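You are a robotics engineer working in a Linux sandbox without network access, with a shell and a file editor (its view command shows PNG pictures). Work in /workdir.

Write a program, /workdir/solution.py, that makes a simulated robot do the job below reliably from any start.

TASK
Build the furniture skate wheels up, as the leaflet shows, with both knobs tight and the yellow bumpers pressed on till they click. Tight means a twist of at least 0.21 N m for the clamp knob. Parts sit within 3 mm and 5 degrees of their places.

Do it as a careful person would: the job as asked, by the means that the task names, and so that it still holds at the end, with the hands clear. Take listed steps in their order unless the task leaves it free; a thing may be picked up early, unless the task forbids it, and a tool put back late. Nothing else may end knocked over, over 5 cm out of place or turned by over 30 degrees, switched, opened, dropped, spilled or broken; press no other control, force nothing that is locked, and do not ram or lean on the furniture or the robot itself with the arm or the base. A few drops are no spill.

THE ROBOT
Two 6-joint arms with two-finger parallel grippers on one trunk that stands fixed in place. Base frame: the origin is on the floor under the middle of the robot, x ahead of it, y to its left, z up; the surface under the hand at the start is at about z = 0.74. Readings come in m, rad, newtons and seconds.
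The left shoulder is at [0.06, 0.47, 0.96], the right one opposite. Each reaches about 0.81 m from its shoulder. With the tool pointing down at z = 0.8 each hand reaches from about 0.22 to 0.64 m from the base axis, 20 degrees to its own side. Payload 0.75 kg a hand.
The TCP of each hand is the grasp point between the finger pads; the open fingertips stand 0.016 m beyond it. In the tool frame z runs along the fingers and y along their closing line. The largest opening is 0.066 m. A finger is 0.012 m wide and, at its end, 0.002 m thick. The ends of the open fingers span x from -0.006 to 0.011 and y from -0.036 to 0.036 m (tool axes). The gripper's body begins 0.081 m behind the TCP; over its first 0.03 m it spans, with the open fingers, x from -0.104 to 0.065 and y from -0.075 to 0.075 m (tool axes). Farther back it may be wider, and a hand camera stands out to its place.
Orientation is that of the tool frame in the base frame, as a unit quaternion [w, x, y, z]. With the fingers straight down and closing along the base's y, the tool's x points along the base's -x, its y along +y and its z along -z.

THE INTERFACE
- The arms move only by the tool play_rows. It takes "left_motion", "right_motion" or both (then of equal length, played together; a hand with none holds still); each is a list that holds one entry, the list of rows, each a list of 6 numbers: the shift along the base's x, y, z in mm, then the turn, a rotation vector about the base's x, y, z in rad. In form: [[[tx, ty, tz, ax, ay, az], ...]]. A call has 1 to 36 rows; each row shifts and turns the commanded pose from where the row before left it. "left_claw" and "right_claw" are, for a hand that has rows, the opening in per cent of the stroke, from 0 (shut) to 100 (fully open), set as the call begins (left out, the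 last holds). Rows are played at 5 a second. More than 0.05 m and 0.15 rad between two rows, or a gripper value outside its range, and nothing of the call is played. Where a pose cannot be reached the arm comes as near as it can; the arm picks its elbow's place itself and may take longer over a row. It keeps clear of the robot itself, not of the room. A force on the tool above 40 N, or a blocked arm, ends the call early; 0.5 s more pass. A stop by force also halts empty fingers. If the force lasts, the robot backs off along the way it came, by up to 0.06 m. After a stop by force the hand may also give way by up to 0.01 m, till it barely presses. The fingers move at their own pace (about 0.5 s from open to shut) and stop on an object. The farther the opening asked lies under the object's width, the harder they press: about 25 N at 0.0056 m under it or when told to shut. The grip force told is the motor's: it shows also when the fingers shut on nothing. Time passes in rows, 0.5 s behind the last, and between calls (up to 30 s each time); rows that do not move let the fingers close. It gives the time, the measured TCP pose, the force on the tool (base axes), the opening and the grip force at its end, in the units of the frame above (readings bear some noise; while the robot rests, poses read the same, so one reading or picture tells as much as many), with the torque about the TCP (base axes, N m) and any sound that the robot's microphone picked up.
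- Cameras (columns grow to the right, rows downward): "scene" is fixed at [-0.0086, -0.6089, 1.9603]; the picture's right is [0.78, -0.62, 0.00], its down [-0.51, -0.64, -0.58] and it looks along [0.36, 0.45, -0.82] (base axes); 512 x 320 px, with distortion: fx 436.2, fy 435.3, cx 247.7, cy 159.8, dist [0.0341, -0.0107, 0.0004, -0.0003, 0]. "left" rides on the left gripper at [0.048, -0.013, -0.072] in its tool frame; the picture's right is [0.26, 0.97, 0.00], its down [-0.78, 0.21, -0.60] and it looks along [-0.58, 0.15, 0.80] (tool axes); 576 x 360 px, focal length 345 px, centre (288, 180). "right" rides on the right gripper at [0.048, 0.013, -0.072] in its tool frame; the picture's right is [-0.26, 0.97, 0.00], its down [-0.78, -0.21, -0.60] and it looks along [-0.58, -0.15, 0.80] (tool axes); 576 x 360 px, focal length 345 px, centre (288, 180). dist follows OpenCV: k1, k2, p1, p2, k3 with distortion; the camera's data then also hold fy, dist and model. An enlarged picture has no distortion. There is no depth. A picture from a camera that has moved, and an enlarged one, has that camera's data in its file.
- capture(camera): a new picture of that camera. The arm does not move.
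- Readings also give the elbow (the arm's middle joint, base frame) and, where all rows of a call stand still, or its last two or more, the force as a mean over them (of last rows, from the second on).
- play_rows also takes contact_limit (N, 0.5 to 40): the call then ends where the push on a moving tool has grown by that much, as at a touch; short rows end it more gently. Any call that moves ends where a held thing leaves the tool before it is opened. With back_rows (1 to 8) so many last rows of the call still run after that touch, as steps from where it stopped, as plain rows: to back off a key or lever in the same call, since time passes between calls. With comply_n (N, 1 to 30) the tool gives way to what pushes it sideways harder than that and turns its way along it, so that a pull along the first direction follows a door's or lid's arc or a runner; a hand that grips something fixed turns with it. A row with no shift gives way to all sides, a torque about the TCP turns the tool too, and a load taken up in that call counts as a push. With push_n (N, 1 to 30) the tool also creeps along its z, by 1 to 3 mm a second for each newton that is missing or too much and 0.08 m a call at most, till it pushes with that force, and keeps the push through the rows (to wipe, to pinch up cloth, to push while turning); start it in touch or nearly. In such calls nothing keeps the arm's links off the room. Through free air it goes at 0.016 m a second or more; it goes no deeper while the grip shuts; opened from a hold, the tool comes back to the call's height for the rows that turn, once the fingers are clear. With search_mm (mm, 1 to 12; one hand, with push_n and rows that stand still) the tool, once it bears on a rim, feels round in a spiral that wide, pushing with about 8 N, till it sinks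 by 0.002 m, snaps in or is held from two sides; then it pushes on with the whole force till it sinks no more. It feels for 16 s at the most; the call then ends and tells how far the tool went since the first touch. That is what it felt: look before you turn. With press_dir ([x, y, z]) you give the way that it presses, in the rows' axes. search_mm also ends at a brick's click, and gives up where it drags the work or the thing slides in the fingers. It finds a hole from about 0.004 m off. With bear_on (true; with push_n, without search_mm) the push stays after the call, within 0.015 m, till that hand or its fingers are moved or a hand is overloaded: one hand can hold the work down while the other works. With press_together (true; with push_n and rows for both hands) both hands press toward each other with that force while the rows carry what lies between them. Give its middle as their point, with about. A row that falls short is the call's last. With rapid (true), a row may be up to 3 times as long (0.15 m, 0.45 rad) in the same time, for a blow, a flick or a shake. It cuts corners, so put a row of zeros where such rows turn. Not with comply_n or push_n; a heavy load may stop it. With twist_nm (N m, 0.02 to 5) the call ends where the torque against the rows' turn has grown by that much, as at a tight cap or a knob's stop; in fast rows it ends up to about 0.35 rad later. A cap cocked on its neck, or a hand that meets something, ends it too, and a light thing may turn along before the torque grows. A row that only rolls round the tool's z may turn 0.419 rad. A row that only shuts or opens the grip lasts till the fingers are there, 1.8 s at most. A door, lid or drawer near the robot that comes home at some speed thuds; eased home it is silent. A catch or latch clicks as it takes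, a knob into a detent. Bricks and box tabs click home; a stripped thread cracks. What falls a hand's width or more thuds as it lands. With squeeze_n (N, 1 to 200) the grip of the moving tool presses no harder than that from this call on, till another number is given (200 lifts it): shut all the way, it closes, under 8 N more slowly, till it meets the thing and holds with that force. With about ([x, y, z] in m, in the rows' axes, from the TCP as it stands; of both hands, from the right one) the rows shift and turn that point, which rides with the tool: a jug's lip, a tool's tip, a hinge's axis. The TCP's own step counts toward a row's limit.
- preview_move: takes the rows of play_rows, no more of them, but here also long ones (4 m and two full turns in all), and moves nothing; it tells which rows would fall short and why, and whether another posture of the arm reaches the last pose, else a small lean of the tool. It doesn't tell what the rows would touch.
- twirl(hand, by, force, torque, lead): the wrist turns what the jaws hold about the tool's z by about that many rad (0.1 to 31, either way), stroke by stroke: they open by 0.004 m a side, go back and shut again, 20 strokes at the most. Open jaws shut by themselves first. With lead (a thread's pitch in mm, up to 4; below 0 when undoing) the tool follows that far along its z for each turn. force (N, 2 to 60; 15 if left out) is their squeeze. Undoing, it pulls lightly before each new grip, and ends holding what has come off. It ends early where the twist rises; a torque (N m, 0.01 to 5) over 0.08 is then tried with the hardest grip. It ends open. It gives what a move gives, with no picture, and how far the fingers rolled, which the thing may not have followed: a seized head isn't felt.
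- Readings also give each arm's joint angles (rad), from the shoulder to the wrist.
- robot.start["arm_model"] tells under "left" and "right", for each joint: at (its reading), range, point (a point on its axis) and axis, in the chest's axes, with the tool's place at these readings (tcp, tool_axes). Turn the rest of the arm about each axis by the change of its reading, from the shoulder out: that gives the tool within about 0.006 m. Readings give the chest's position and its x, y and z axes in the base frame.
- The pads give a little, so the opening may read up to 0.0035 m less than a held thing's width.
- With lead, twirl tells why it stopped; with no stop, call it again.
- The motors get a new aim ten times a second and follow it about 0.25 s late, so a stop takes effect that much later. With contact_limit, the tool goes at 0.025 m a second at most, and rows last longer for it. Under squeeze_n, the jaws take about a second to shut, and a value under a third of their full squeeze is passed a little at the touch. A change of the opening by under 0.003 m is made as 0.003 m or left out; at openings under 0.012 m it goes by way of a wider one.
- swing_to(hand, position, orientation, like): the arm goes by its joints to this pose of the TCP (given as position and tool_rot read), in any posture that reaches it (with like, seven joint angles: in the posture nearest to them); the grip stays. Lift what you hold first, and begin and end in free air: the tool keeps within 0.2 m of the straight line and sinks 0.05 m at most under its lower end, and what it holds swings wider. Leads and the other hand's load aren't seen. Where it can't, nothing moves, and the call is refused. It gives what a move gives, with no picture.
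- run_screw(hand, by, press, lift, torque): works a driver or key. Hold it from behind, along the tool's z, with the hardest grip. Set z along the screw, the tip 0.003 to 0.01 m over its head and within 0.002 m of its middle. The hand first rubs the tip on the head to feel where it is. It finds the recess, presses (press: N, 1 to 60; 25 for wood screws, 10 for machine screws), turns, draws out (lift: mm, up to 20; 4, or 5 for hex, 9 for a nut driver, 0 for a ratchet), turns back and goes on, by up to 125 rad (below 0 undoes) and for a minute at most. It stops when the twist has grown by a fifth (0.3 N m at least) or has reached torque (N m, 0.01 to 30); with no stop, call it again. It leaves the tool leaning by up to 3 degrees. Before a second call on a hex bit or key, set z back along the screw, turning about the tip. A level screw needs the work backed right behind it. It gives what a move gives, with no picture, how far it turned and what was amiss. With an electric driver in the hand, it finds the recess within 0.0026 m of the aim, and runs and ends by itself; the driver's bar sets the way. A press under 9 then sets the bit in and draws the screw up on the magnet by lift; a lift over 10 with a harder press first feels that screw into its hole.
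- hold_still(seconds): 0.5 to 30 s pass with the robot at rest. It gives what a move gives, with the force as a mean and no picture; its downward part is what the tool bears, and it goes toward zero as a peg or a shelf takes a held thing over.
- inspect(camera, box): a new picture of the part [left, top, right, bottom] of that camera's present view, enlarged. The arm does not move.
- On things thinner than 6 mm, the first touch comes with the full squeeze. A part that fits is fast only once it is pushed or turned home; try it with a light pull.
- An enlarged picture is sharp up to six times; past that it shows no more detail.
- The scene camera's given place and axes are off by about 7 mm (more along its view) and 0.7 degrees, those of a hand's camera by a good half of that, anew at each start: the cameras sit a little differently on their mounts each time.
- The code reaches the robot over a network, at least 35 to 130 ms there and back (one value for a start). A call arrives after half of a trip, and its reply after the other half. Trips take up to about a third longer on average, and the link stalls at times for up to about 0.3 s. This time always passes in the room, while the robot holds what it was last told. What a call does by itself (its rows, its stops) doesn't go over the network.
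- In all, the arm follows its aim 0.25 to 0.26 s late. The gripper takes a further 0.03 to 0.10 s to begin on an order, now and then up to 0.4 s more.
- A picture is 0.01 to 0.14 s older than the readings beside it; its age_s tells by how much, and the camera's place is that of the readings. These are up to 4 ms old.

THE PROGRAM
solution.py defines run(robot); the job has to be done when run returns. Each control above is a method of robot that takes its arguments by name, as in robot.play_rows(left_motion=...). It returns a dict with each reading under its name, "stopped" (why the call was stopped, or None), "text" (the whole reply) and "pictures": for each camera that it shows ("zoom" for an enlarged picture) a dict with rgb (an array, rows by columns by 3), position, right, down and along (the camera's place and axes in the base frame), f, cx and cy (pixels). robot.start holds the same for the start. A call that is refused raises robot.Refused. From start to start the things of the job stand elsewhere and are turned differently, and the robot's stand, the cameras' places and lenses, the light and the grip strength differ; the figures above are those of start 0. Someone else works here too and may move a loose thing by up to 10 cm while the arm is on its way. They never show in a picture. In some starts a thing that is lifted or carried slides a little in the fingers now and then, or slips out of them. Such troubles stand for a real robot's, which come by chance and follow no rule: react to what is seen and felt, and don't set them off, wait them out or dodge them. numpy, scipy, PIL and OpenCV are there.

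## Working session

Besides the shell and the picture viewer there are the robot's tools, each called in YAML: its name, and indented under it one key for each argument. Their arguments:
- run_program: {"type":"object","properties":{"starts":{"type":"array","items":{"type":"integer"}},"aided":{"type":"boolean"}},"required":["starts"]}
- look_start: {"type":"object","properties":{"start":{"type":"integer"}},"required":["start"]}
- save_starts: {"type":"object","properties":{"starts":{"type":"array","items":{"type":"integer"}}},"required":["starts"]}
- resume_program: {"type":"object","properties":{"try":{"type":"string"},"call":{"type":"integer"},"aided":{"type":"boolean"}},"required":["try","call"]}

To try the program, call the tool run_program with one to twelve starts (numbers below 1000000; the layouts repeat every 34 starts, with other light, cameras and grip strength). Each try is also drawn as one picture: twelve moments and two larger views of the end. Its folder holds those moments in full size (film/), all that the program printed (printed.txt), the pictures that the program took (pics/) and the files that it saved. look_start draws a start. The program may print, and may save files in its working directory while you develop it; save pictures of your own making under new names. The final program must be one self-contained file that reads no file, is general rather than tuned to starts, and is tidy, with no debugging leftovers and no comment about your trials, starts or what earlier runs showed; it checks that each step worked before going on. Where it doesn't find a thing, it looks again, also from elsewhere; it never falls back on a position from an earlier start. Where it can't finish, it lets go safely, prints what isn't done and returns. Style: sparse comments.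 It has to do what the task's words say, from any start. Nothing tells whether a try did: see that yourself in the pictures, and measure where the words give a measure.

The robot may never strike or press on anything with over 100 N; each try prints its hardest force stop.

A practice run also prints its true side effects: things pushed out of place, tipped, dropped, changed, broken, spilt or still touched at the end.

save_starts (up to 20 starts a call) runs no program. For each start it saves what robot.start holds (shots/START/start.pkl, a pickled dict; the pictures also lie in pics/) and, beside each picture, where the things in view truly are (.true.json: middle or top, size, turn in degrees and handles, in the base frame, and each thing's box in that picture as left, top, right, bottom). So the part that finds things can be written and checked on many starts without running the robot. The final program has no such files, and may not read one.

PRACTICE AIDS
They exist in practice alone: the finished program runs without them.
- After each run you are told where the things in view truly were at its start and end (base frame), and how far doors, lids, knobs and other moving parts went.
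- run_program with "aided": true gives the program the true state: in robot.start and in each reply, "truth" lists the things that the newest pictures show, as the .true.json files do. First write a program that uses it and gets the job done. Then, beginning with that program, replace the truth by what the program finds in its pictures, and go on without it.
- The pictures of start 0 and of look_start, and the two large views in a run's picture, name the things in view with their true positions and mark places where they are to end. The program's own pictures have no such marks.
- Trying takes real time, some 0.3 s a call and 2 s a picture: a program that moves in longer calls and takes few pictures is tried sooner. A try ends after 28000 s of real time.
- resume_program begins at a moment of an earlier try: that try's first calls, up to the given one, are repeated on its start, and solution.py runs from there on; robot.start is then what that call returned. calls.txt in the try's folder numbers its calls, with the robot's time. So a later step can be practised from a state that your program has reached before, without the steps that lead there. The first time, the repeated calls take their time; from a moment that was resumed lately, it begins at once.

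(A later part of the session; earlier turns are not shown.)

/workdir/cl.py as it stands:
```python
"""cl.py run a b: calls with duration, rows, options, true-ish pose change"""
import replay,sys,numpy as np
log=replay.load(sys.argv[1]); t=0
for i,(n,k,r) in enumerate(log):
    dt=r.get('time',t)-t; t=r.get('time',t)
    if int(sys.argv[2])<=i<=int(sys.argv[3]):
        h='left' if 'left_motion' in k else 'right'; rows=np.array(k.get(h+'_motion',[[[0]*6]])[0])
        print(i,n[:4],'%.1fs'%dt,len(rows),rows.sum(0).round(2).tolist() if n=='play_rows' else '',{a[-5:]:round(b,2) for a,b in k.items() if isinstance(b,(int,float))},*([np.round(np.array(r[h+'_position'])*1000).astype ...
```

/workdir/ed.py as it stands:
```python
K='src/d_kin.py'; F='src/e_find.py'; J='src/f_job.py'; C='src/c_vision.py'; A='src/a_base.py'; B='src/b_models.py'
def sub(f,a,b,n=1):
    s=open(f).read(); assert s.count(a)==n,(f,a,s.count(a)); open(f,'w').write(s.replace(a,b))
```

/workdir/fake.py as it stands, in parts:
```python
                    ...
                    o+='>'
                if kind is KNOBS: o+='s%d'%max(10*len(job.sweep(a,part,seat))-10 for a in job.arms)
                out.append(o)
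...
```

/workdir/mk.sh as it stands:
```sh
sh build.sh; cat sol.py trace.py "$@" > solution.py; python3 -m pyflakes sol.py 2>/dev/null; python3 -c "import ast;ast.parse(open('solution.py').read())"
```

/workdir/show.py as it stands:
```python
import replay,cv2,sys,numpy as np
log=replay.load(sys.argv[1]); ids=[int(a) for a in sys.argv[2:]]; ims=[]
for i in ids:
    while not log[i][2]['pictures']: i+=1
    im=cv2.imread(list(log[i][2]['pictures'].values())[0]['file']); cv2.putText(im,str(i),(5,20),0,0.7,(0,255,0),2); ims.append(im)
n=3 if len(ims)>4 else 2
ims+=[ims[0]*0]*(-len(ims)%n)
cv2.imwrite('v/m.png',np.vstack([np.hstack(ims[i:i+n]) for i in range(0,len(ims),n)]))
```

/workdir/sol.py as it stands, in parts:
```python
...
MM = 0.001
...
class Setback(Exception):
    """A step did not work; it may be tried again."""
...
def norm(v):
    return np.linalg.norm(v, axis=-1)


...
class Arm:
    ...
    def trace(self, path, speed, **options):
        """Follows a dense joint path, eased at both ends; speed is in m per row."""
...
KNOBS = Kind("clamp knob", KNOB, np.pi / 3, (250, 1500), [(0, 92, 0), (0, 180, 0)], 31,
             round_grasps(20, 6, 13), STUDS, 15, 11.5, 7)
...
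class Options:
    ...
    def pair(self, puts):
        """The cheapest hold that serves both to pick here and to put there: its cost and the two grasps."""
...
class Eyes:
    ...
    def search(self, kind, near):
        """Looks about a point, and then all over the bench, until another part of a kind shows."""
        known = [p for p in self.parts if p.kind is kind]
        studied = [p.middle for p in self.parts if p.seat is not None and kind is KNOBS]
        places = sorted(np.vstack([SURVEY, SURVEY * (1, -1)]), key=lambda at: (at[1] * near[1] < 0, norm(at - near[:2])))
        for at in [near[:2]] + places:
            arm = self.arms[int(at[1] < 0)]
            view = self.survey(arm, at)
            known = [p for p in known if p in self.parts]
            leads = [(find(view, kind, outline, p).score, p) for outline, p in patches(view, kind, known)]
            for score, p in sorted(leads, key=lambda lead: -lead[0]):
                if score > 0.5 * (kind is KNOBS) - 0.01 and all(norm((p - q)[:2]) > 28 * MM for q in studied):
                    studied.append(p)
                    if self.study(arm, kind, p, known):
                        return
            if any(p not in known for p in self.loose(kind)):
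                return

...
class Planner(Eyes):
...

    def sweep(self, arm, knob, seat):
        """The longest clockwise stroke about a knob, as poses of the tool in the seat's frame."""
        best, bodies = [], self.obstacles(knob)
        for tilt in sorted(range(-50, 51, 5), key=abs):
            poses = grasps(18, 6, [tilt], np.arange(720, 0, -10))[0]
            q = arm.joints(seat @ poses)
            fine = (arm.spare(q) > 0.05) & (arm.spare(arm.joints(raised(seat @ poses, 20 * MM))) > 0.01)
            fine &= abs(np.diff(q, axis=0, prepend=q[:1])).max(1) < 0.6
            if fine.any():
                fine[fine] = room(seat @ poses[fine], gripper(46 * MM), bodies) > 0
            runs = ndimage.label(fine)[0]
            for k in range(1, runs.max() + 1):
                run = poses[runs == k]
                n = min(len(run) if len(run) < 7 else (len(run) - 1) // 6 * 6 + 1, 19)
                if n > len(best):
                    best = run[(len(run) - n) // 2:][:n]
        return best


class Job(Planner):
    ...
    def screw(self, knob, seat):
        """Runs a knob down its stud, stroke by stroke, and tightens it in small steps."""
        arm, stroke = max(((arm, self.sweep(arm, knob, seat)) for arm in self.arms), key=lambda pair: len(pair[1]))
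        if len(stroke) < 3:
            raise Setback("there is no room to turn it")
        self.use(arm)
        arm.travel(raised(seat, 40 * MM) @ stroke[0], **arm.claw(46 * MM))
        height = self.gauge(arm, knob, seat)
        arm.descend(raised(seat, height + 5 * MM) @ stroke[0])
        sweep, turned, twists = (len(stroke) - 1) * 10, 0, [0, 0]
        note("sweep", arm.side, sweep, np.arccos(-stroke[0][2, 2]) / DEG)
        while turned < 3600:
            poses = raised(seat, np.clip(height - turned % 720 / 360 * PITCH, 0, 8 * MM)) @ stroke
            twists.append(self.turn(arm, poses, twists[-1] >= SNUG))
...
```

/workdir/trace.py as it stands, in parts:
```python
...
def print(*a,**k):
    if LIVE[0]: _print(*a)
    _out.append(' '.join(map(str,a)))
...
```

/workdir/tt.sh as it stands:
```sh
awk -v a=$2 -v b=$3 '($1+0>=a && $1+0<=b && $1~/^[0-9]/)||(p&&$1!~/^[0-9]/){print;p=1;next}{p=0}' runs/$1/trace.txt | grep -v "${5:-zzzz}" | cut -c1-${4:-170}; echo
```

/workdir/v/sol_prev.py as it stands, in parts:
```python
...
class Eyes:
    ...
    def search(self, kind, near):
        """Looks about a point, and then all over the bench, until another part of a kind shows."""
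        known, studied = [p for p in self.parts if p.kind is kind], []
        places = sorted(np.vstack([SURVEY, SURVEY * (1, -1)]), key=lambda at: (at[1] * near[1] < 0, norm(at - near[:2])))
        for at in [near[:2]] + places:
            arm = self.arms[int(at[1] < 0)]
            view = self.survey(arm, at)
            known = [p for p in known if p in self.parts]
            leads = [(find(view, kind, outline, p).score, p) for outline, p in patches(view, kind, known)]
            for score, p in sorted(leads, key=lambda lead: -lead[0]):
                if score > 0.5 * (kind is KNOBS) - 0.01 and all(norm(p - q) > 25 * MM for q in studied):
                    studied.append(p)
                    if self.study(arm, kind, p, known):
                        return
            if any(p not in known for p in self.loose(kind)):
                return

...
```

View /workdir/v/m.png

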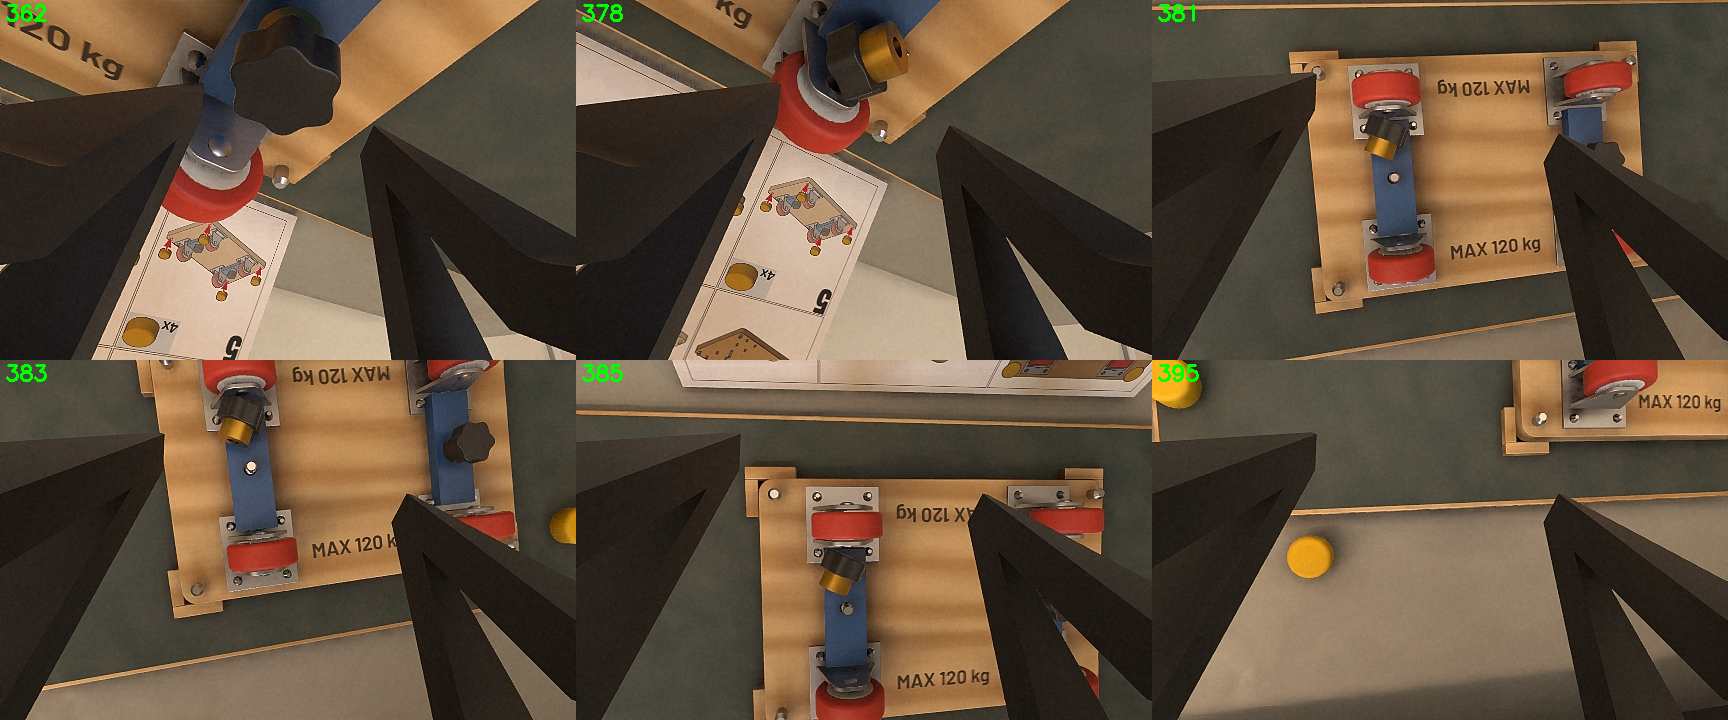

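```bash
cd /workdir; cat > e3.py <<'E'
from ed import *
sub(J,'''        known = [p for p in self.parts if p.kind is kind]
        studied = [p.middle for p in self.parts if p.seat is not None and kind is KNOBS]
''','''        known, studied = [p for p in self.parts if p.kind is kind], []
''')
sub(J,'''all(norm((p - q)[:2]) > 28 * MM for q in studied):''','''all(norm(p - q) > 25 * MM for q in studied):''')
sub(J,'''    def sweep(self, arm, knob, seat):
        """The longest clockwise stroke about a knob, as poses of the tool in the seat's frame."""
''','''    def stroke(self, knob, seat):
        """The arm and the stroke for turning a knob; a stretched arm keeps its height badly and comes last."""
        for bend in 0.65, 0.55, 0.45, 0.35:
            arm, poses = max(((arm, self.sweep(arm, knob, seat, bend)) for arm in self.arms), key=lambda pair: len(pair[1]))
            if len(poses) > 3 - (bend < 0.4):
                return arm, poses
        raise Setback("there is no room to turn it")

    def sweep(self, arm, knob, seat, bend):
        """The longest clockwise stroke about a knob, as poses of the tool in the seat's frame."""
''')
sub(J,'''            fine &= abs(np.diff(q, axis=0, prepend=q[:1])).max(1) < 0.6
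''','''            fine &= (arm.bend(q) > bend) & (abs(np.diff(q, axis=0, prepend=q[:1])).max(1) < 0.6)
''')
sub(J,'''        arm, stroke = max(((arm, self.sweep(arm, knob, seat)) for arm in self.arms), key=lambda pair: len(pair[1]))
        if len(stroke) < 3:
            raise Setback("there is no room to turn it")
''','''        arm, stroke = self.stroke(knob, seat)
''')
E
python3 e3.py; sh mk.sh; sed -i 's/job.sweep(a,part,seat))/job.sweep(a,part,seat,0.35))/' fake.py; sh tt.sh 022_start68 18 60 170; sh tt.sh 022_start68 150 200 170
```

```text
 19  45.8 look right share 0.93 n 199 x [0.5 0.5 0.3 -0.2 -0.2 0.1] sd [1.4 0.6 0.5 0.2 0.3 0.1]
 19  45.8   found castor sc 0.88 n 76 shown 1.00 at [161.8 -298.2 -23.4] yaw 91 lean 20.4 x [-2.0 -3.2 0.5 -3.7 2.5 -13.7]
 19  45.8   found keeper bar sc 0.89 n 77 shown 0.79 at [74.2 -298.0 -21.3] yaw -3 lean 0.3 x [-3.2 1.7 -0.1 0.3 0.1 -18.2]
 19  45.8   found clamp knob sc 0.60 n 19 shown 0.53 at [-119.3 -235.5 -20.9] yaw 48 lean 0.2 x [-6.5 5.3 0.1 -0.1 0.1 2.7]
 19  45.8   found clamp knob sc 0.48 n 14 shown 0.93 at [-2.1 -253.5 -4.0] yaw 180 lean 92.0 x [1.7 8.6 0.3 0.0 0.0 -0.3]
 19  45.8   found clamp knob sc 0.45 n 24 shown 1.00 at [144.3 -298.2 -20.9] yaw 13 lean 0.5 x [2.3 2.3 0.1 0.3 -0.4 -1.7]
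 19  45.8   found bumper sc 0.99 n 32 shown 1.00 at [-58.9 -321.0 -21.0] yaw -0 lean 0.1 x [-0.0 -0.3 0.0 -0.0 0.1 -0.1]
 19  45.8 PLAN castor [64.0 -85.0 0.0] right cost 0.8 from [-14.8 -235.1 -20.6]  lean 30 q [  32   32  104  -44   23 -110] -> lean 30 q [  41   57   50  -26   52 -126]
 21  50.3 look right share 0.97 n 104 x [-0.5 0.6 0.7 0.0 0.0 0.2] sd [1.1 1.1 1.0 0.3 0.4 0.2]
 21  50.3   refit castor sc 0.91 n 206 shown 1.00 at [-15.5 -234.8 -21.1] yaw 0 lean 0.2 x [-0.7 0.3 -0.1 0.2 0.1 0.1]
 24  54.3   eased miss [-1.0 0.1 0.3 -0.0 0.3 0.3] F [-6.9, -3.8, 4.3] M [-0.18, 0.14, -0.18] w 65.9 tq -0.12
 25  55.9   width 0.0486
 27 ! stopped in row 1 (right hand): the held thing left the tool; the comma []
castor: stopped in row 1 (right hand): the held thing left the tool; the commanded pose is now the measured one
 30  62.2 look right share 0.87 n 363 x [-0.5 0.3 -0.4 0.1 -0.1 -0.1] sd [0.6 0.4 0.3 0.1 0.1 0.1]
 30  62.2   found castor sc 0.95 n 122 shown 1.00 at [-12.4 -232.1 -20.7] yaw -0 lean 0.1 x [0.1 0.1 0.3 -0.1 0.1 -15.1]
 30  62.2   found clamp knob sc 0.46 n 20 shown 0.60 at [-62.7 -315.0 5.0] yaw -19 lean 177.2 x [1.9 -8.5 0.1 -0.5 -2.7 16.8]
 30  62.2   found clamp knob sc 0.52 n 33 shown 1.00 at [79.5 -234.6 5.4] yaw 128 lean 175.2 x [0.6 0.2 0.5 0.3 -4.8 6.1]
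 30  62.2   found bumper sc 1.00 n 35 shown 1.00 at [-126.0 -228.1 -21.0] yaw -0 lean 0.1 x [0.4 -0.1 -0.0 -0.0 0.1 -0.4]
 32  64.8 look right share 0.88 n 229 x [-0.2 0.9 -0.9 0.1 0.3 0.2] sd [0.8 0.6 0.6 0.2 0.2 0.1]
 34  67.8 look right share 0.94 n 122 x [-1.2 0.8 -0.3 0.5 -0.1 0.1] sd [0.3 0.2 0.7 0.1 0.1 0.1]
 36  73.5 look right share 0.77 n 308 x [0.3 0.1 0.2 -0.1 -0.0 -0.1] sd [0.4 0.4 0.4 0.1 0.1 0.1]
 36  73.5 STUDY castor 3 rank 0.97 n 400 at [-12.4 -232.3 -20.4] yaw -0 lean 0.1 afloat 0.5 []
 36  73.5 PLAN castor [64.0 -85.0 0.0] right cost 1.9 from [-12.4 -232.3 -20.4]  lean 20 q [  30   34   96  -20   34 -134] -> lean 28 q [  33   53   58    5   43 -145]
 38  82.7 look right share 0.93 n 173 x [0.5 0.0 0.1 -0.2 0.2 -0.0] sd [0.6 0.4 0.4 0.2 0.2 0.1]
 38  82.7   refit castor sc 0.95 n 211 shown 1.00 at [-12.7 -232.1 -20.4] yaw -0 lean 0.2 x [-0.3 -0.0 0.6 0.2 0.1 -0.1]
 38  82.7   found bumper sc 1.00 n 54 shown 1.00 at [-126.0 -228.1 -21.2] yaw -1 lean 0.5 x [-0.4 0.1 -0.2 -0.1 -0.5 -0.6]
 42  88.2   eased miss [0.1 0.6 1.4 -0.0 0.2 0.0] F [-7.1, -3.6, 2.1] M [0.15, -0.23, 0.12] w 65.9 tq 0.09
 43  89.8   width 0.0486
 44 ! stopped in row 4 (right hand): the held thing left the tool; the comma []
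castor: stopped in row 4 (right hand): the held thing left the tool; the commanded pose is now the measured one
 47  95.8 look right share 0.87 n 345 x [-0.3 -0.3 -0.0 0.0 -0.0 -0.0] sd [0.6 0.4 0.2 0.1 0.1 0.1]
 47  95.8   found castor sc 0.95 n 123 shown 1.00 at [-11.9 -232.0 -20.7] yaw -0 lean 0.2 x [-0.1 -0.1 0.3 -0.1 0.1 -0.3]
 47  95.8   found clamp knob sc 0.46 n 20 shown 0.59 at [-62.3 -315.3 5.2] yaw 18 lean 176.7 x [2.2 -8.1 0.2 -1.2 -3.1 15.7]
 47  95.8   found clamp knob sc 0.82 n 43 shown 1.00 at [76.1 -234.8 -20.9] yaw 5 lean 0.2 x [-0.2 0.6 0.1 0.1 -0.2 4.6]
 47  95.8   found bumper sc 1.00 n 35 shown 1.00 at [-126.0 -228.1 -21.1] yaw 1 lean 0.1 x [0.4 -0.1 -0.1 -0.1 0.1 0.7]
 49  98.7 look right share 0.85 n 185 x [0.4 -0.1 0.3 0.0 -0.0 -0.1] sd [0.6 0.5 0.2 0.1 0.2 0.1]
 51 101.3 look right share 0.93 n 349 x [-0.4 -0.1 -0.1 -0.2 -0.0 0.1] sd [0.4 0.3 0.3 0.1 0.1 0.1]
 53 105.3 look right share 0.96 n 120 x [0.1 -0.2 0.1 0.2 -0.1 0.1] sd [0.3 0.2 0.7 0.1 0.1 0.1]
 53 105.3 STUDY castor 3 rank 0.98 n 395 at [-11.9 -232.0 -20.4] yaw -0 lean 0.1 afloat 0.5 []
 53 105.3 PLAN castor [64.0 -85.0 0.0] right cost 2.1 from [-11.9 -232.0 -20.4]  lean 44 q [ 40  38 101 -71  41 -90] -> lean 40 q [  43   53   62  -43   41 -109]
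 55 113.1 look right share 0.99 n 79 x [-0.4 0.4 0.0 0.3 0.1 0.2] sd [0.9 0.8 0.9 0.3 0.3 0.1]
 55 113.1   refit castor sc 0.98 n 170 shown 1.00 at [-11.5 -231.9 -20.3] yaw -0 lean 0.1 x [0.3 0.2 0.1 -0.1 -0.1 -0.1]
 58 117.6   eased miss [-0.2 -0.1 1.4 -0.4 0.1 -0.1] F [-6.6, -4.5, 4.0] M [-0.14, -0.02, -0.24] w 65.9 tq -0.16
 59 119.2   width 0.049

151 258.7 look left share 1.00 n 21 x [-0.0 -0.3 -0.2 -0.1 0.1 -0.1] sd [1.7 1.1 0.5 0.3 0.5 0.4]
151 258.7   refit keeper bar sc 1.00 n 180 shown 0.85 at [29.8 324.6 -21.6] yaw -0 lean 0.9 x [0.1 -0.5 -0.5 -0.9 0.0 -0.1]
155 263.9   eased miss [0.3 0.5 0.4 -0.4 -0.1 -0.4] F [-3.6, 2.3, 2.4] M [-0.18, -0.16, -0.02] w 49.7 tq 0.02
156 265.1   width 0.0
keeper bar: the fingers did not close on it
161 271.8 look left share 0.94 n 251 x [0.5 0.0 -0.1 0.0 0.1 -0.1] sd [0.8 0.8 0.3 0.2 0.2 0.1]
161 271.8   found keeper bar sc 1.00 n 115 shown 0.94 at [87.3 375.1 -21.5] yaw 2 lean 1.6 x [-1.0 0.5 -0.3 1.6 -0.2 1.8]
163 273.9 look left share 0.95 n 110 x [-0.2 0.0 -0.0 -0.0 0.1 0.0] sd [1.1 0.8 1.5 0.4 0.4 0.1]
166 282.9 look left share 1.00 n 115 x [0.1 0.4 0.1 0.1 -0.0 0.0] sd [0.8 1.9 1.4 0.5 0.3 0.2]
168 285.5 look left share 0.96 n 157 x [0.1 0.3 -0.2 0.2 -0.1 -0.0] sd [0.4 0.8 1.2 0.3 0.2 0.1]
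168 285.5 STUDY keeper bar 3 rank 0.82 n 392 at [87.1 374.4 -20.8] yaw 2 lean 0.6 afloat 0.2 []
168 285.5 PLAN keeper bar [0.0 85.0 3.0] left cost 1.2 from [87.1 374.4 -20.8]  lean 30 q [-14  42  90  22  20 144] -> lean 30 q [-48  53  63  29  48 116]
171 299.1 look left share 1.00 n 35 x [-0.1 -0.2 -0.1 -0.1 0.0 0.0] sd [1.1 0.8 1.4 0.4 0.5 0.3]
171 299.1   refit keeper bar sc 1.00 n 184 shown 0.83 at [87.3 374.4 -21.4] yaw 2 lean 1.3 x [0.2 0.1 -0.6 -0.6 -0.3 0.1]
174 303.0   eased miss [-1.0 -0.1 -0.3 0.2 0.4 0.1] F [-4.5, 2.1, 4.5] M [0.04, 0.22, 0.15] w 50.0 tq 0.13
175 304.1   width 0.0313
177 ! stopped in row 6 (left hand): the held thing left the tool; the comman ['heard: thud']
keeper bar: stopped in row 6 (left hand): the held thing left the tool; the commanded pose is now the measured one
180 311.2 look left share 0.89 n 308 x [0.4 -0.0 -0.4 -0.0 0.1 0.1] sd [0.8 0.5 0.2 0.1 0.2 0.0]
182 313.1 look left share 0.95 n 205 x [-0.3 -0.2 -0.0 -0.1 -0.2 0.0] sd [1.0 1.0 0.3 0.2 0.2 0.1]
182 313.1   found keeper bar sc 1.00 n 83 shown 1.00 at [90.5 321.2 -21.2] yaw 2 lean 0.1 x [-0.6 0.0 0.0 0.0 0.1 2.3]
184 315.1 look left share 1.00 n 72 x [-0.1 0.1 0.0 0.0 0.0 -0.0] sd [1.0 1.1 1.4 0.4 0.4 0.2]
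187 324.1 look left share 1.00 n 111 x [-0.2 0.0 -0.0 0.0 0.1 -0.1] sd [0.7 1.7 1.2 0.4 0.2 0.1]
189 327.8 look left share 1.00 n 130 x [-1.3 -0.3 -0.2 0.2 -0.2 -0.1] sd [0.6 1.2 0.5 0.3 0.3 0.2]
189 327.8 STUDY keeper bar 3 rank 0.91 n 401 at [90.6 321.0 -21.1] yaw 2 lean 0.6 afloat -0.2 []
189 327.8 PLAN keeper bar [0.0 85.0 3.0] left cost 1.9 from [90.6 321.0 -21.1]  lean 15 q [-18  51  67   6  49 156] -> lean 15 q [-44  60  44  11  66 133]
191 336.5 look left share 0.98 n 35 x [0.0 0.0 0.2 -0.1 -0.1 0.0] sd [0.8 1.2 1.2 0.4 0.5 0.3]
191 336.5   refit keeper bar sc 1.00 n 172 shown 0.86 at [90.4 320.9 -21.6] yaw 2 lean 1.3 x [-0.2 0.0 -0.6 -0.8 -0.1 -0.0]
194 340.4   eased miss [-0.4 0.2 -0.1 0.2 0.6 0.2] F [-11.2, 3.4, 4.2] M [0.1, 0.25, 0.01] w 50.0 tq -0.00
195 341.5   width 0.0313
198 345.8 look left share 0.94 n 134 x [0.7 -0.5 0.2 0.3 0.2 -0.2] sd [0.2 0.4 0.3 0.3 0.1 0.2]
198 345.8   held keeper bar sc 0.84 n 163 shown 0.74 at [1.5 86.5 62.2] yaw 0 lean 0.6 x [0.3 0.1 0.1 -0.1 0.1 -0.1]
```

```bash
cd /workdir; sh tt.sh 022_start96 905 918 150 "look\|found"; sh tt.sh 022_start68 426 434 150 "look\|found"; sh tt.sh 022_start99 196 203 150 "look\|found";  sh tt.sh 022_start99 249 256 150 "look\|found"; grep -n "force" runs/022_start97/trace.txt | head -3; grep "sweep" runs/022_start{96,68,99,97}/trace.txt
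```

```text
905 1485.7   step [-1.2 2.0 -18.4] asked 15.4
906 1486.6   step [-2.0 2.8 -18.4] asked 15.4
907 1487.6   step [-2.5 2.8 -18.4] asked 15.4
908 1488.7   step [-2.5 2.6 -18.3] asked 15.3
909 1489.6   step [-2.3 -1.9 -15.3] asked 12.3
910 1490.6   step [-3.3 -16.2 3.3] asked 11.7
911 1492.4   press 12 
912 1494.1   press 18 
913 1495.9   press 24 
914 ! stopped in row 5 (left hand): the force on the tool passed its limit a []
918 1502.0   refit bumper sc 0.00 n 2 shown 1.00 at [-80.4 164.9 0.0] yaw -105 lean 0.0 x [-0.7 2.1 0.0 -0.0 -0.0 0.0]
918 1502.0 PLAN bumper [-87.0 137.0 0.0] left cost 0.5 from [-79.5 175.7 -14.2]  lean 27 q [-19  39  92 -41  41 -99] -> lean 10 q [-29  45  72 -14  61

430 802.9   eased miss [-0.8 -0.6 -1.0 0.6 0.6 -0.2] F [4.7, -5.8, 2.2] M [0.22, 0.14, 0.12] w 46.1 tq 0.07
432 ! stopped in row 3 (left hand): the force on the tool passed its limit a []
432 805.9   stroke miss [-0.4 -0.6 -0.3 -0.3 -1.0 -108.5] F [-13.9, 13.3, -2.1] M [-0.24, -0.1, -0.09] w 29.9 tq -0.05

199 299.7   eased miss [0.7 0.0 1.2 -0.1 0.2 0.1] F [10.4, 6.9, 1.0] M [-0.2, 0.15, 0.03] w 46.4 tq 0.02
201 ! stopped in row 3 (right hand): the force on the tool passed its limit  []
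201 303.1   stroke miss [2.0 -1.7 0.1 0.5 -0.4 -106.0] F [-13.0, -9.4, -0.3] M [0.1, -0.16, -0.03] w 30.4 tq -0.02

251 352.0   eased miss [-1.1 -0.4 -2.3 -1.1 0.8 0.2] F [0.1, -0.1, 3.7] M [-0.19, 0.13, 0.07] w 45.6 tq 0.06
253 ! stopped in row 5 (right hand): the force on the tool passed its limit  []
253 355.5   stroke miss [2.0 -2.6 -0.0 0.7 0.5 -97.4] F [-14.2, -10.6, -2.7] M [0.06, -0.22, -0.05] w 30.2 tq -0.04

547:808 ! stopped in row 5 (right hand): the force on the tool passed its limit  ['heard: snap']
runs/022_start96/trace.txt:229 352.1   sweep right 50 24.99999999999999
runs/022_start96/trace.txt:634 1022.6   sweep left 60 14.999999999999995
runs/022_start68/trace.txt:264 447.7   sweep right 120 9.999999999999975
runs/022_start68/trace.txt:412 765.3   sweep left 120 19.999999999999993
runs/022_start99/trace.txt:188 279.3   sweep right 120 4.999999999999992
runs/022_start99/trace.txt:456 691.8   sweep left 120 24.99999999999999
runs/022_start97/trace.txt:211 295.7   sweep right 40 24.99999999999999
runs/022_start97/trace.txt:594 912.8   sweep left 120 24.99999999999999
```

```bash
cd /workdir; sh tt.sh 022_start96 890 935 170 "found"; python3 cl.py 022_start96 902 915 | cut -c1-220; python3 show.py 022_start96 897 901 918 921
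```

```text
890 1466.8 look left share 1.00 n 91 x [-0.2 0.1 0.3 0.0 -0.0 -0.0] sd [0.9 1.4 0.9 0.2 0.2 0.2]
890 1466.8   refit bumper sc 0.68 n 42 shown 1.00 at [-49.8 233.2 -15.4] yaw -91 lean 63.2 x [-0.4 5.5 -8.3 -4.3 -0.5 -5.1]
890 1466.8   face 0.9062536144702364 1.191458
895 1472.8   eased miss [-0.5 1.7 -1.0 1.0 0.9 0.0] F [1.6, -1.7, 4.7] M [0.09, 0.28, 0.16] w 52.7 tq 0.13
896 1474.2   width 0.0316
899 1479.0 look left share 0.58 n 186 x [-0.6 0.7 -0.8 -0.5 0.4 0.1] sd [0.1 0.3 0.2 0.2 0.1 0.1]
899 1479.0   held bumper sc 0.77 n 62 shown 0.90 at [-85.5 134.5 52.1] yaw -105 lean 6.5 x [-0.1 0.0 5.7 -7.1 -2.4 1.3]
901 1481.6 look left share 0.69 n 169 x [-0.4 0.9 0.0 -0.3 0.3 0.4] sd [0.2 0.2 0.2 0.2 0.1 0.1]
901 1481.6   held bumper sc 0.83 n 57 shown 0.90 at [-88.3 135.8 23.6] yaw -105 lean 2.3 x [-0.0 -0.1 -0.2 -2.2 -0.1 0.6]
901 1481.6   part off [1.3 1.2 0.9 2.3 -0.1 -0.0]
902 1482.8   step [0.4 1.2 -19.2] asked 16.6
903 1483.7   step [-0.1 1.8 -19.0] asked 16.0
904 1484.7   step [-0.7 1.9 -18.7] asked 15.7
905 1485.7   step [-1.2 2.0 -18.4] asked 15.4
906 1486.6   step [-2.0 2.8 -18.4] asked 15.4
907 1487.6   step [-2.5 2.8 -18.4] asked 15.4
908 1488.7   step [-2.5 2.6 -18.3] asked 15.3
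909 1489.6   step [-2.3 -1.9 -15.3] asked 12.3
910 1490.6   step [-3.3 -16.2 3.3] asked 11.7
911 1492.4   press 12 
912 1494.1   press 18 
913 1495.9   press 24 
914 ! stopped in row 5 (left hand): the force on the tool passed its limit a []
918 1502.0 look left share 0.93 n 102 x [-0.1 -0.3 -0.0 0.0 0.4 0.1] sd [0.4 0.6 0.8 0.4 0.3 0.2]
918 1502.0   refit bumper sc 0.00 n 2 shown 1.00 at [-80.4 164.9 0.0] yaw -105 lean 0.0 x [-0.7 2.1 0.0 -0.0 -0.0 0.0]
918 1502.0 PLAN bumper [-87.0 137.0 0.0] left cost 0.5 from [-79.5 175.7 -14.2]  lean 27 q [-19  39  92 -41  41 -99] -> lean 10 q [-29  45  72 -14  61 -99]
920 1505.4 look left share 1.00 n 101 x [0.1 0.6 -0.2 -0.1 0.4 0.2] sd [0.4 0.6 0.8 0.4 0.4 0.2]
920 1505.4   refit bumper sc 0.99 n 67 shown 1.00 at [-79.3 175.7 -13.8] yaw 1 lean 17.3 x [0.2 -0.1 0.4 0.4 -0.4 -0.9]
920 1505.4   face 0.9768250419846631 0.18372093
bumper: it lies otherwise than it seemed
921 1507.2 PLAN bumper [-87.0 137.0 0.0] left cost 6.0 from [-79.7 181.7 5.4] STAGE [-57.1 309.6 -3.5] lean 27 q [ -40   45   81   29   57 -122] -> lean 50 q [  3  53  75
923 1516.4 look left share 0.88 n 219 x [0.2 1.1 0.4 -0.1 -0.0 0.1] sd [0.2 0.2 0.3 0.1 0.1 0.1]
923 1516.4   refit bumper sc 0.97 n 68 shown 1.00 at [-79.6 180.9 4.5] yaw -2 lean 161.3 x [-0.3 -1.0 -0.8 -1.4 0.6 -4.8]
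925 1519.1   eased miss [0.9 0.1 -0.1 0.2 0.1 0.1] F [-1.0, 0.7, 4.0] M [0.14, 0.2, 0.12] w 53.0 tq 0.07
926 1520.1   width 0.0317
929 1525.2 look left share 1.00 n 30 x [-0.4 -0.0 0.3 0.0 0.2 0.0] sd [1.1 1.4 1.2 0.4 0.4 0.4]
929 1525.2   held bumper sc 0.97 n 81 shown 0.90 at [-55.7 305.6 36.1] yaw -45 lean 88.6 x [-0.3 -0.9 -0.9 -0.2 0.3 0.6]
931 1528.5   step [-1.9 0.2 -8.0] asked 7.2
932 1529.5   step [-0.2 0.4 -3.6] asked 3.2
933 1530.4   step [-0.2 0.3 -0.9] asked -0.8
934 1531.4   step [0.0 0.4 -0.3] asked -2.6

902 play 1.2s 2 [2.16, 2.72, -3.99, 0.0, -0.0, 0.01] {} [507 179 822] F [1.1, 0.3, 5.5] M [0.0, 0.21, -0.25] w 0.0317 
903 play 0.9s 2 [0.35, 0.95, -4.0, -0.0, 0.0, 0.0] {} [508 179 822] F [-6.9, 2.3, 9.8] M [0.04, 0.15, -0.15] w 0.0318 
904 play 1.0s 2 [-0.02, 1.41, -4.02, -0.0, 0.0, -0.0] {} [508 179 822] F [-6.0, 2.0, 12.5] M [0.02, 0.24, -0.21] w 0.0318 
905 play 1.0s 2 [-0.44, 1.51, -4.03, -0.0, 0.0, -0.0] {} [509 179 821] F [-10.9, 2.7, 16.1] M [0.13, -0.11, 0.05] w 0.0318 
906 play 0.9s 2 [-0.84, 1.58, -4.03, -0.0, 0.01, -0.0] {} [510 179 821] F [-6.1, 1.3, 17.6] M [0.1, 0.05, -0.03] w 0.0317 
907 play 1.0s 2 [-1.41, 2.21, -4.05, -0.0, 0.01, -0.01] {} [510 179 821] F [-8.0, 0.9, 20.8] M [0.12, -0.17, 0.1] w 0.0316 
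908 play 1.1s 2 [-1.74, 2.21, -4.06, -0.0, 0.01, -0.01] {} [511 179 821] F [-5.3, 0.4, 22.2] M [0.05, -0.13, 0.07] w 0.0316 
909 play 0.9s 2 [-1.76, 2.04, -4.06, -0.0, 0.01, -0.01] {} [511 184 818] F [-6.7, 2.5, 22.9] M [-0.09, 0.0, 0.13] w 0.0319 
910 play 1.0s 2 [-2.85, -3.38, -0.62, -0.0, 0.0, -0.01] {} [512 197 799] F [2.5, 0.7, 7.3] M [-0.05, -0.13, 0.29] w 0.0314 
911 play 1.8s 6 [0.0, 0.0, 0.0, 0.0, 0.0, 0.0] {'ush_n': 12} [511 199 796] F [-2.7, 4.5, 13.3] M [-0.05, -0.13, 0.16] w 0.0314 
912 play 1.7s 6 [0.0, 0.0, 0.0, 0.0, 0.0, 0.0] {'ush_n': 18} [513 204 789] F [-9.8, 9.2, 19.4] M [-0.17, -0.23, 0.02] w 0.031 
913 play 1.8s 6 [0.0, 0.0, 0.0, 0.0, 0.0, 0.0] {'ush_n': 24} [514 207 775] F [-10.9, 10.3, 20.2] M [0.15, -0.31, 0.16] w 0.031 
914 play 1.4s 6 [0.0, 0.0, 0.0, 0.0, 0.0, 0.0] {'ush_n': 30} [515 206 775] F [-1.4, 0.3, 2.8] M [0.21, -0.29, 0.14] w 0.03 stopped in row 5 (left hand): the force on the too
915 play 1.8s 6 [0.0, 0.0, 0.0, 0.0, 0.0, 0.0] {'ush_n': 2} [515 206 775] F [-12.7, 5.9, 9.1] M [0.03, 0.04, -0.08] w 0.03 
```

View /workdir/v/m.png

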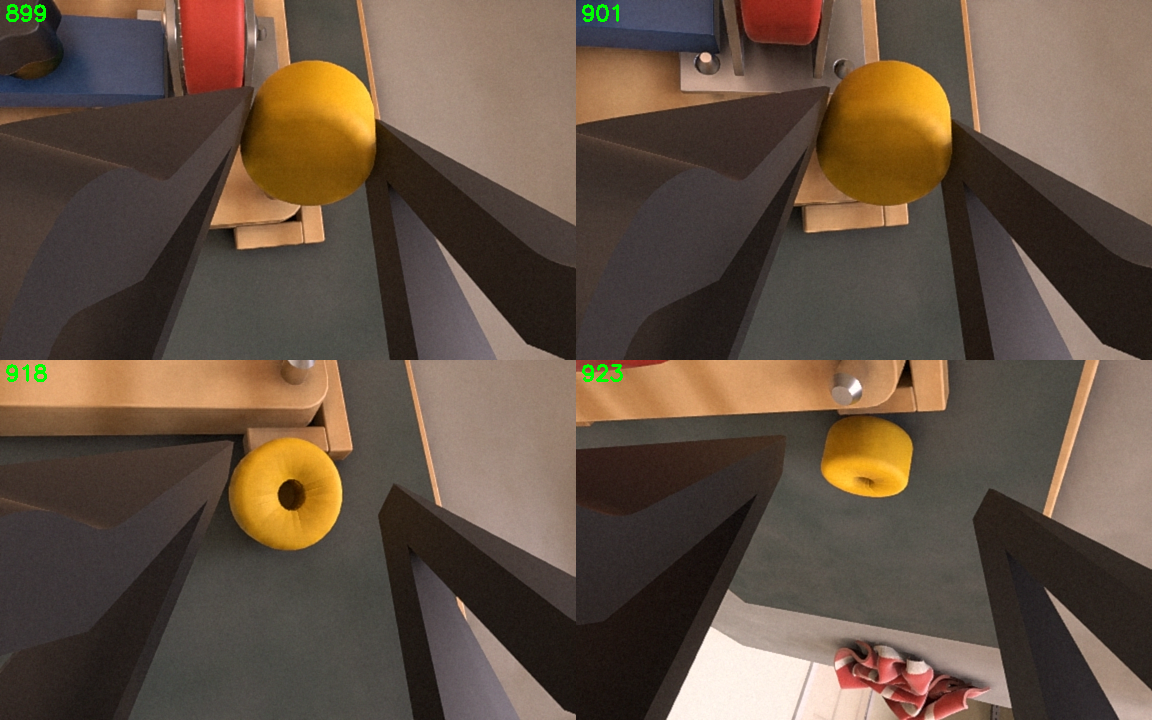

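```bash
cd /workdir; grep -n "bumper" runs/022_start96/trace.txt | grep "\[-[45][0-9].[0-9] 2[23]" | cut -c1-170 | head -12; sh tt.sh 022_start96 876 890 190 "found\|look"; python3 show.py 022_start96 886 888 890 899
```

```text
8:  8  22.9   found bumper sc 0.97 n 33 shown 1.00 at [-51.1 224.0 -21.0] yaw 0 lean 0.2 x [-0.2 0.3 0.0 -0.1 0.2 0.3]
14: 10  25.4   found bumper sc 1.00 n 37 shown 1.00 at [-51.6 224.7 -20.8] yaw 4 lean 0.1 x [0.1 0.4 0.2 -0.1 -0.1 4.1]
24: 12  28.5   found bumper sc 1.00 n 35 shown 1.00 at [-51.3 224.4 -21.0] yaw -0 lean 0.1 x [0.2 0.2 0.0 0.1 -0.1 -0.4]
110: 89 165.6   found bumper sc 1.00 n 70 shown 1.00 at [-50.4 224.3 -20.4] yaw -2 lean 0.6 x [0.0 0.4 0.6 -0.5 0.3 -2.3]
354:470 757.3   found bumper sc 1.00 n 36 shown 1.00 at [-51.0 224.2 -20.9] yaw 0 lean 0.3 x [0.1 0.3 0.1 -0.0 -0.3 0.3]
356:472 759.6   found bumper sc 1.00 n 36 shown 1.00 at [-51.2 224.1 -20.9] yaw -0 lean 0.2 x [0.0 0.5 0.1 -0.1 -0.1 -0.0]
360:474 761.9   found bumper sc 1.00 n 34 shown 1.00 at [-51.0 224.2 -20.9] yaw 0 lean 0.1 x [-0.1 0.3 0.1 0.0 0.1 0.1]
366:478 768.0   found bumper sc 1.00 n 34 shown 1.00 at [-51.0 224.3 -20.9] yaw -0 lean 0.0 x [0.1 0.5 0.1 0.0 -0.0 -0.0]
370:482 774.8   found bumper sc 1.00 n 36 shown 1.00 at [-50.9 223.9 -21.0] yaw -0 lean 0.1 x [-0.2 0.1 0.0 0.0 0.1 -0.4]
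376:486 781.2   found bumper sc 0.86 n 22 shown 0.76 at [-44.5 228.4 -1.2] yaw -98 lean 66.0 x [3.7 4.0 1.4 -23.4 6.1 4.2]
622:886 1461.9 PLAN bumper [-87.0 137.0 0.0] left cost 1.6 from [-44.5 228.4 -1.2]  lean 16 q [ -29   54   58   11   78 -115] -> lean 50 q [-16  50  79 -60  65 -57]
624:888 1464.6   refit bumper sc 0.87 n 42 shown 1.00 at [-50.2 228.1 -6.4] yaw -86 lean 67.5 x [-4.9 -0.4 -5.4 1.1 -6.3 7.6]
876 1449.6   step [-1.5 0.7 -13.1] asked 10.5
877 1450.5   step [-0.4 0.9 -11.8] asked 9.9
878 1451.5   step [0.6 0.6 -7.9] asked 5.9
879 1452.5   step [0.3 0.5 -6.1] asked 1.9
880 1453.4   step [0.6 -0.5 1.0] asked -2.1
881 1455.2   press 12 
882 !  ['heard: snap']
882 1457.0   press 18 snap
886 1461.9   refit bumper sc 0.99 n 70 shown 1.00 at [86.8 137.4 -0.1] yaw 2 lean 0.5 x [-1.2 1.3 1.3 0.2 0.4 0.6]
886 1461.9 PLAN bumper [-87.0 137.0 0.0] left cost 1.6 from [-44.5 228.4 -1.2]  lean 16 q [ -29   54   58   11   78 -115] -> lean 50 q [-16  50  79 -60  65 -57]
888 1464.6   refit bumper sc 0.87 n 42 shown 1.00 at [-50.2 228.1 -6.4] yaw -86 lean 67.5 x [-4.9 -0.4 -5.4 1.1 -6.3 7.6]
888 1464.6   face 0.7508327878600435 1.2530303
888 1464.6 PLAN bumper [-87.0 137.0 0.0] left cost 1.6 from [-50.2 228.1 -6.4]  lean 18 q [ -30   51   64   14   72 -128] -> lean 50 q [-16  50  79 -60  65 -57]
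890 1466.8   refit bumper sc 0.68 n 42 shown 1.00 at [-49.8 233.2 -15.4] yaw -91 lean 63.2 x [-0.4 5.5 -8.3 -4.3 -0.5 -5.1]
890 1466.8   face 0.9062536144702364 1.191458
```

View /workdir/v/m.png

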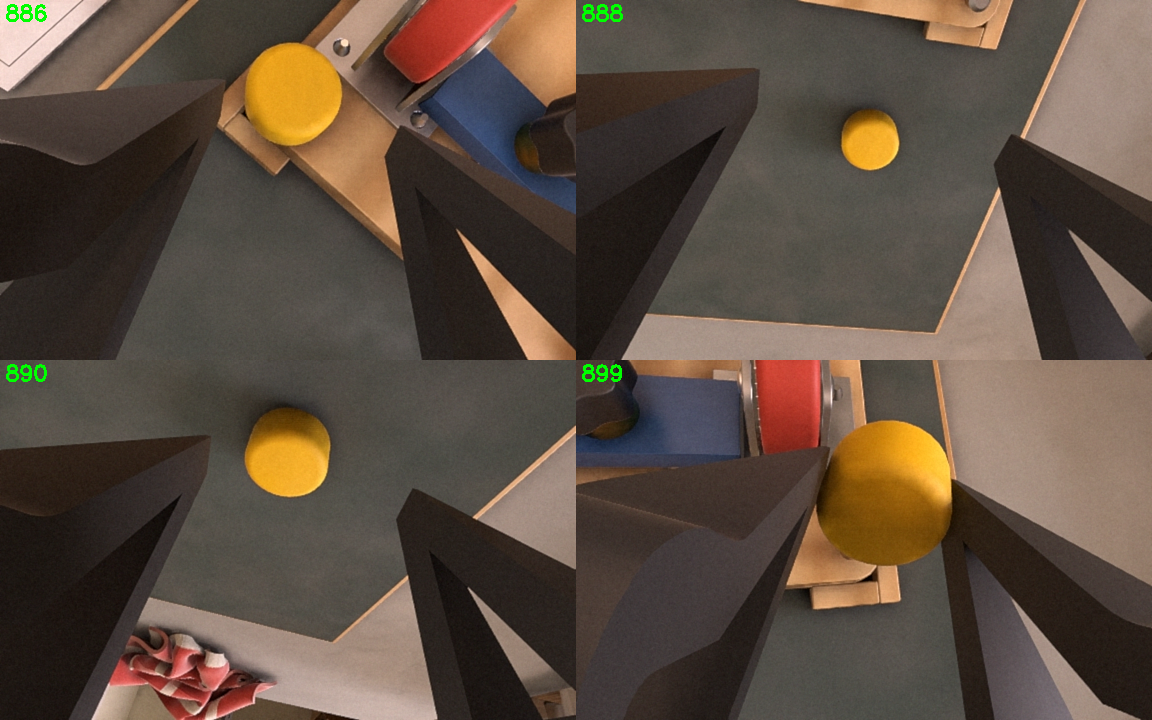

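```bash
cd /workdir; cat > t8.py <<'E'
import re,glob,numpy as np,collections
D=collections.defaultdict(list)
for f in sorted(glob.glob('runs/02[012]*/trace.txt')):
    for l in open(f):
        m=re.match(r'\s*(\d+)\s+\S+\s+(refit|held) (.*?) sc (\S+) n (\d+) shown (\S+) at (\[.*?\]) yaw (\S+) lean (\S+)',l)
        if m: D[m[2],m[3]].append((float(m[4]),float(m[6]),f[5:16],m[1],m[7],m[9]))
for k,v in sorted(D.items()):
    s=np.array([x[0] for x in v]); print(k,len(s),np.histogram(s,[0,.4,.62,.7,.75,.8,.85,.9,.95,1.01])[0])
for k in (('refit','bumper'),('held','bumper'),('refit','castor'),('refit','keeper bar')):
    print(k)
    for x in sorted(D[k]):
        if .4<x[0]<(.88 if k[1]=='bumper' else .8): print('  ',*x)
E
python3 t8.py | head -90
```

```text
('held', 'bumper') 234 [  0   0   0   0   1   3   8  40 182]
('held', 'castor') 223 [  0   0   0   4  11  57 101  48   2]
('held', 'clamp knob') 166 [ 0  0  3  6  5  7 21 88 36]
('held', 'keeper bar') 145 [ 0  0  0  1  2 24 27 39 52]
('refit', 'bumper') 208 [  1   1   1   0   0   1  10  30 164]
('refit', 'castor') 220 [  6   0   0   0   0   2  17  64 131]
('refit', 'clamp knob') 412 [ 4 11 84 76 60 34 28 44 71]
('refit', 'keeper bar') 119 [ 1  0  0  0  0  1  4 18 95]
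('refit', 'bumper')
   0.55 1.0 020_start48 623 [-172.8 -213.3 -28.0] 56.9
   0.68 1.0 022_start96 890 [-49.8 233.2 -15.4] 63.2
   0.8 1.0 020_start48 621 [-190.2 -229.1 -18.0] 98.3
   0.86 1.0 020_start50 845 [-88.1 -137.5 -3.2] 1.3
   0.86 1.0 020_start63 1171 [-87.2 -137.0 -0.6] 0.3
   0.86 1.0 022_start78 597 [-87.5 138.5 -0.0] 3.3
   0.87 1.0 020_start48 619 [87.1 -136.7 0.1] 0.4
   0.87 1.0 022_start78 622 [86.6 -137.0 -0.3] 0.2
   0.87 1.0 022_start96 888 [-50.2 228.1 -6.4] 67.5
   0.87 1.0 022_start96 939 [-57.3 312.3 -3.6] 89.9
('held', 'bumper')
   0.77 0.9 022_start96 899 [-85.5 134.5 52.1] 6.5
   0.81 0.92 022_start96 1010 [-88.6 -138.5 24.5] 0.8
   0.83 0.9 022_start96 901 [-88.3 135.8 23.6] 2.3
   0.83 0.98 021_start54 676 [93.0 131.9 40.9] 1.6
   0.85 0.86 022_start69 549 [-86.5 135.2 26.1] 1.1
   0.85 0.89 020_start55 655 [-85.6 137.6 25.4] 1.3
   0.85 0.89 022_start78 585 [-85.7 138.4 26.0] 1.8
   0.86 0.89 021_start66 540 [-86.3 -135.5 26.3] 1.7
   0.87 0.91 022_start88 1043 [-86.2 -136.7 47.8] 1.1
   0.87 0.93 021_start67 532 [-86.1 -137.3 25.4] 1.0
('refit', 'castor')
('refit', 'keeper bar')
```

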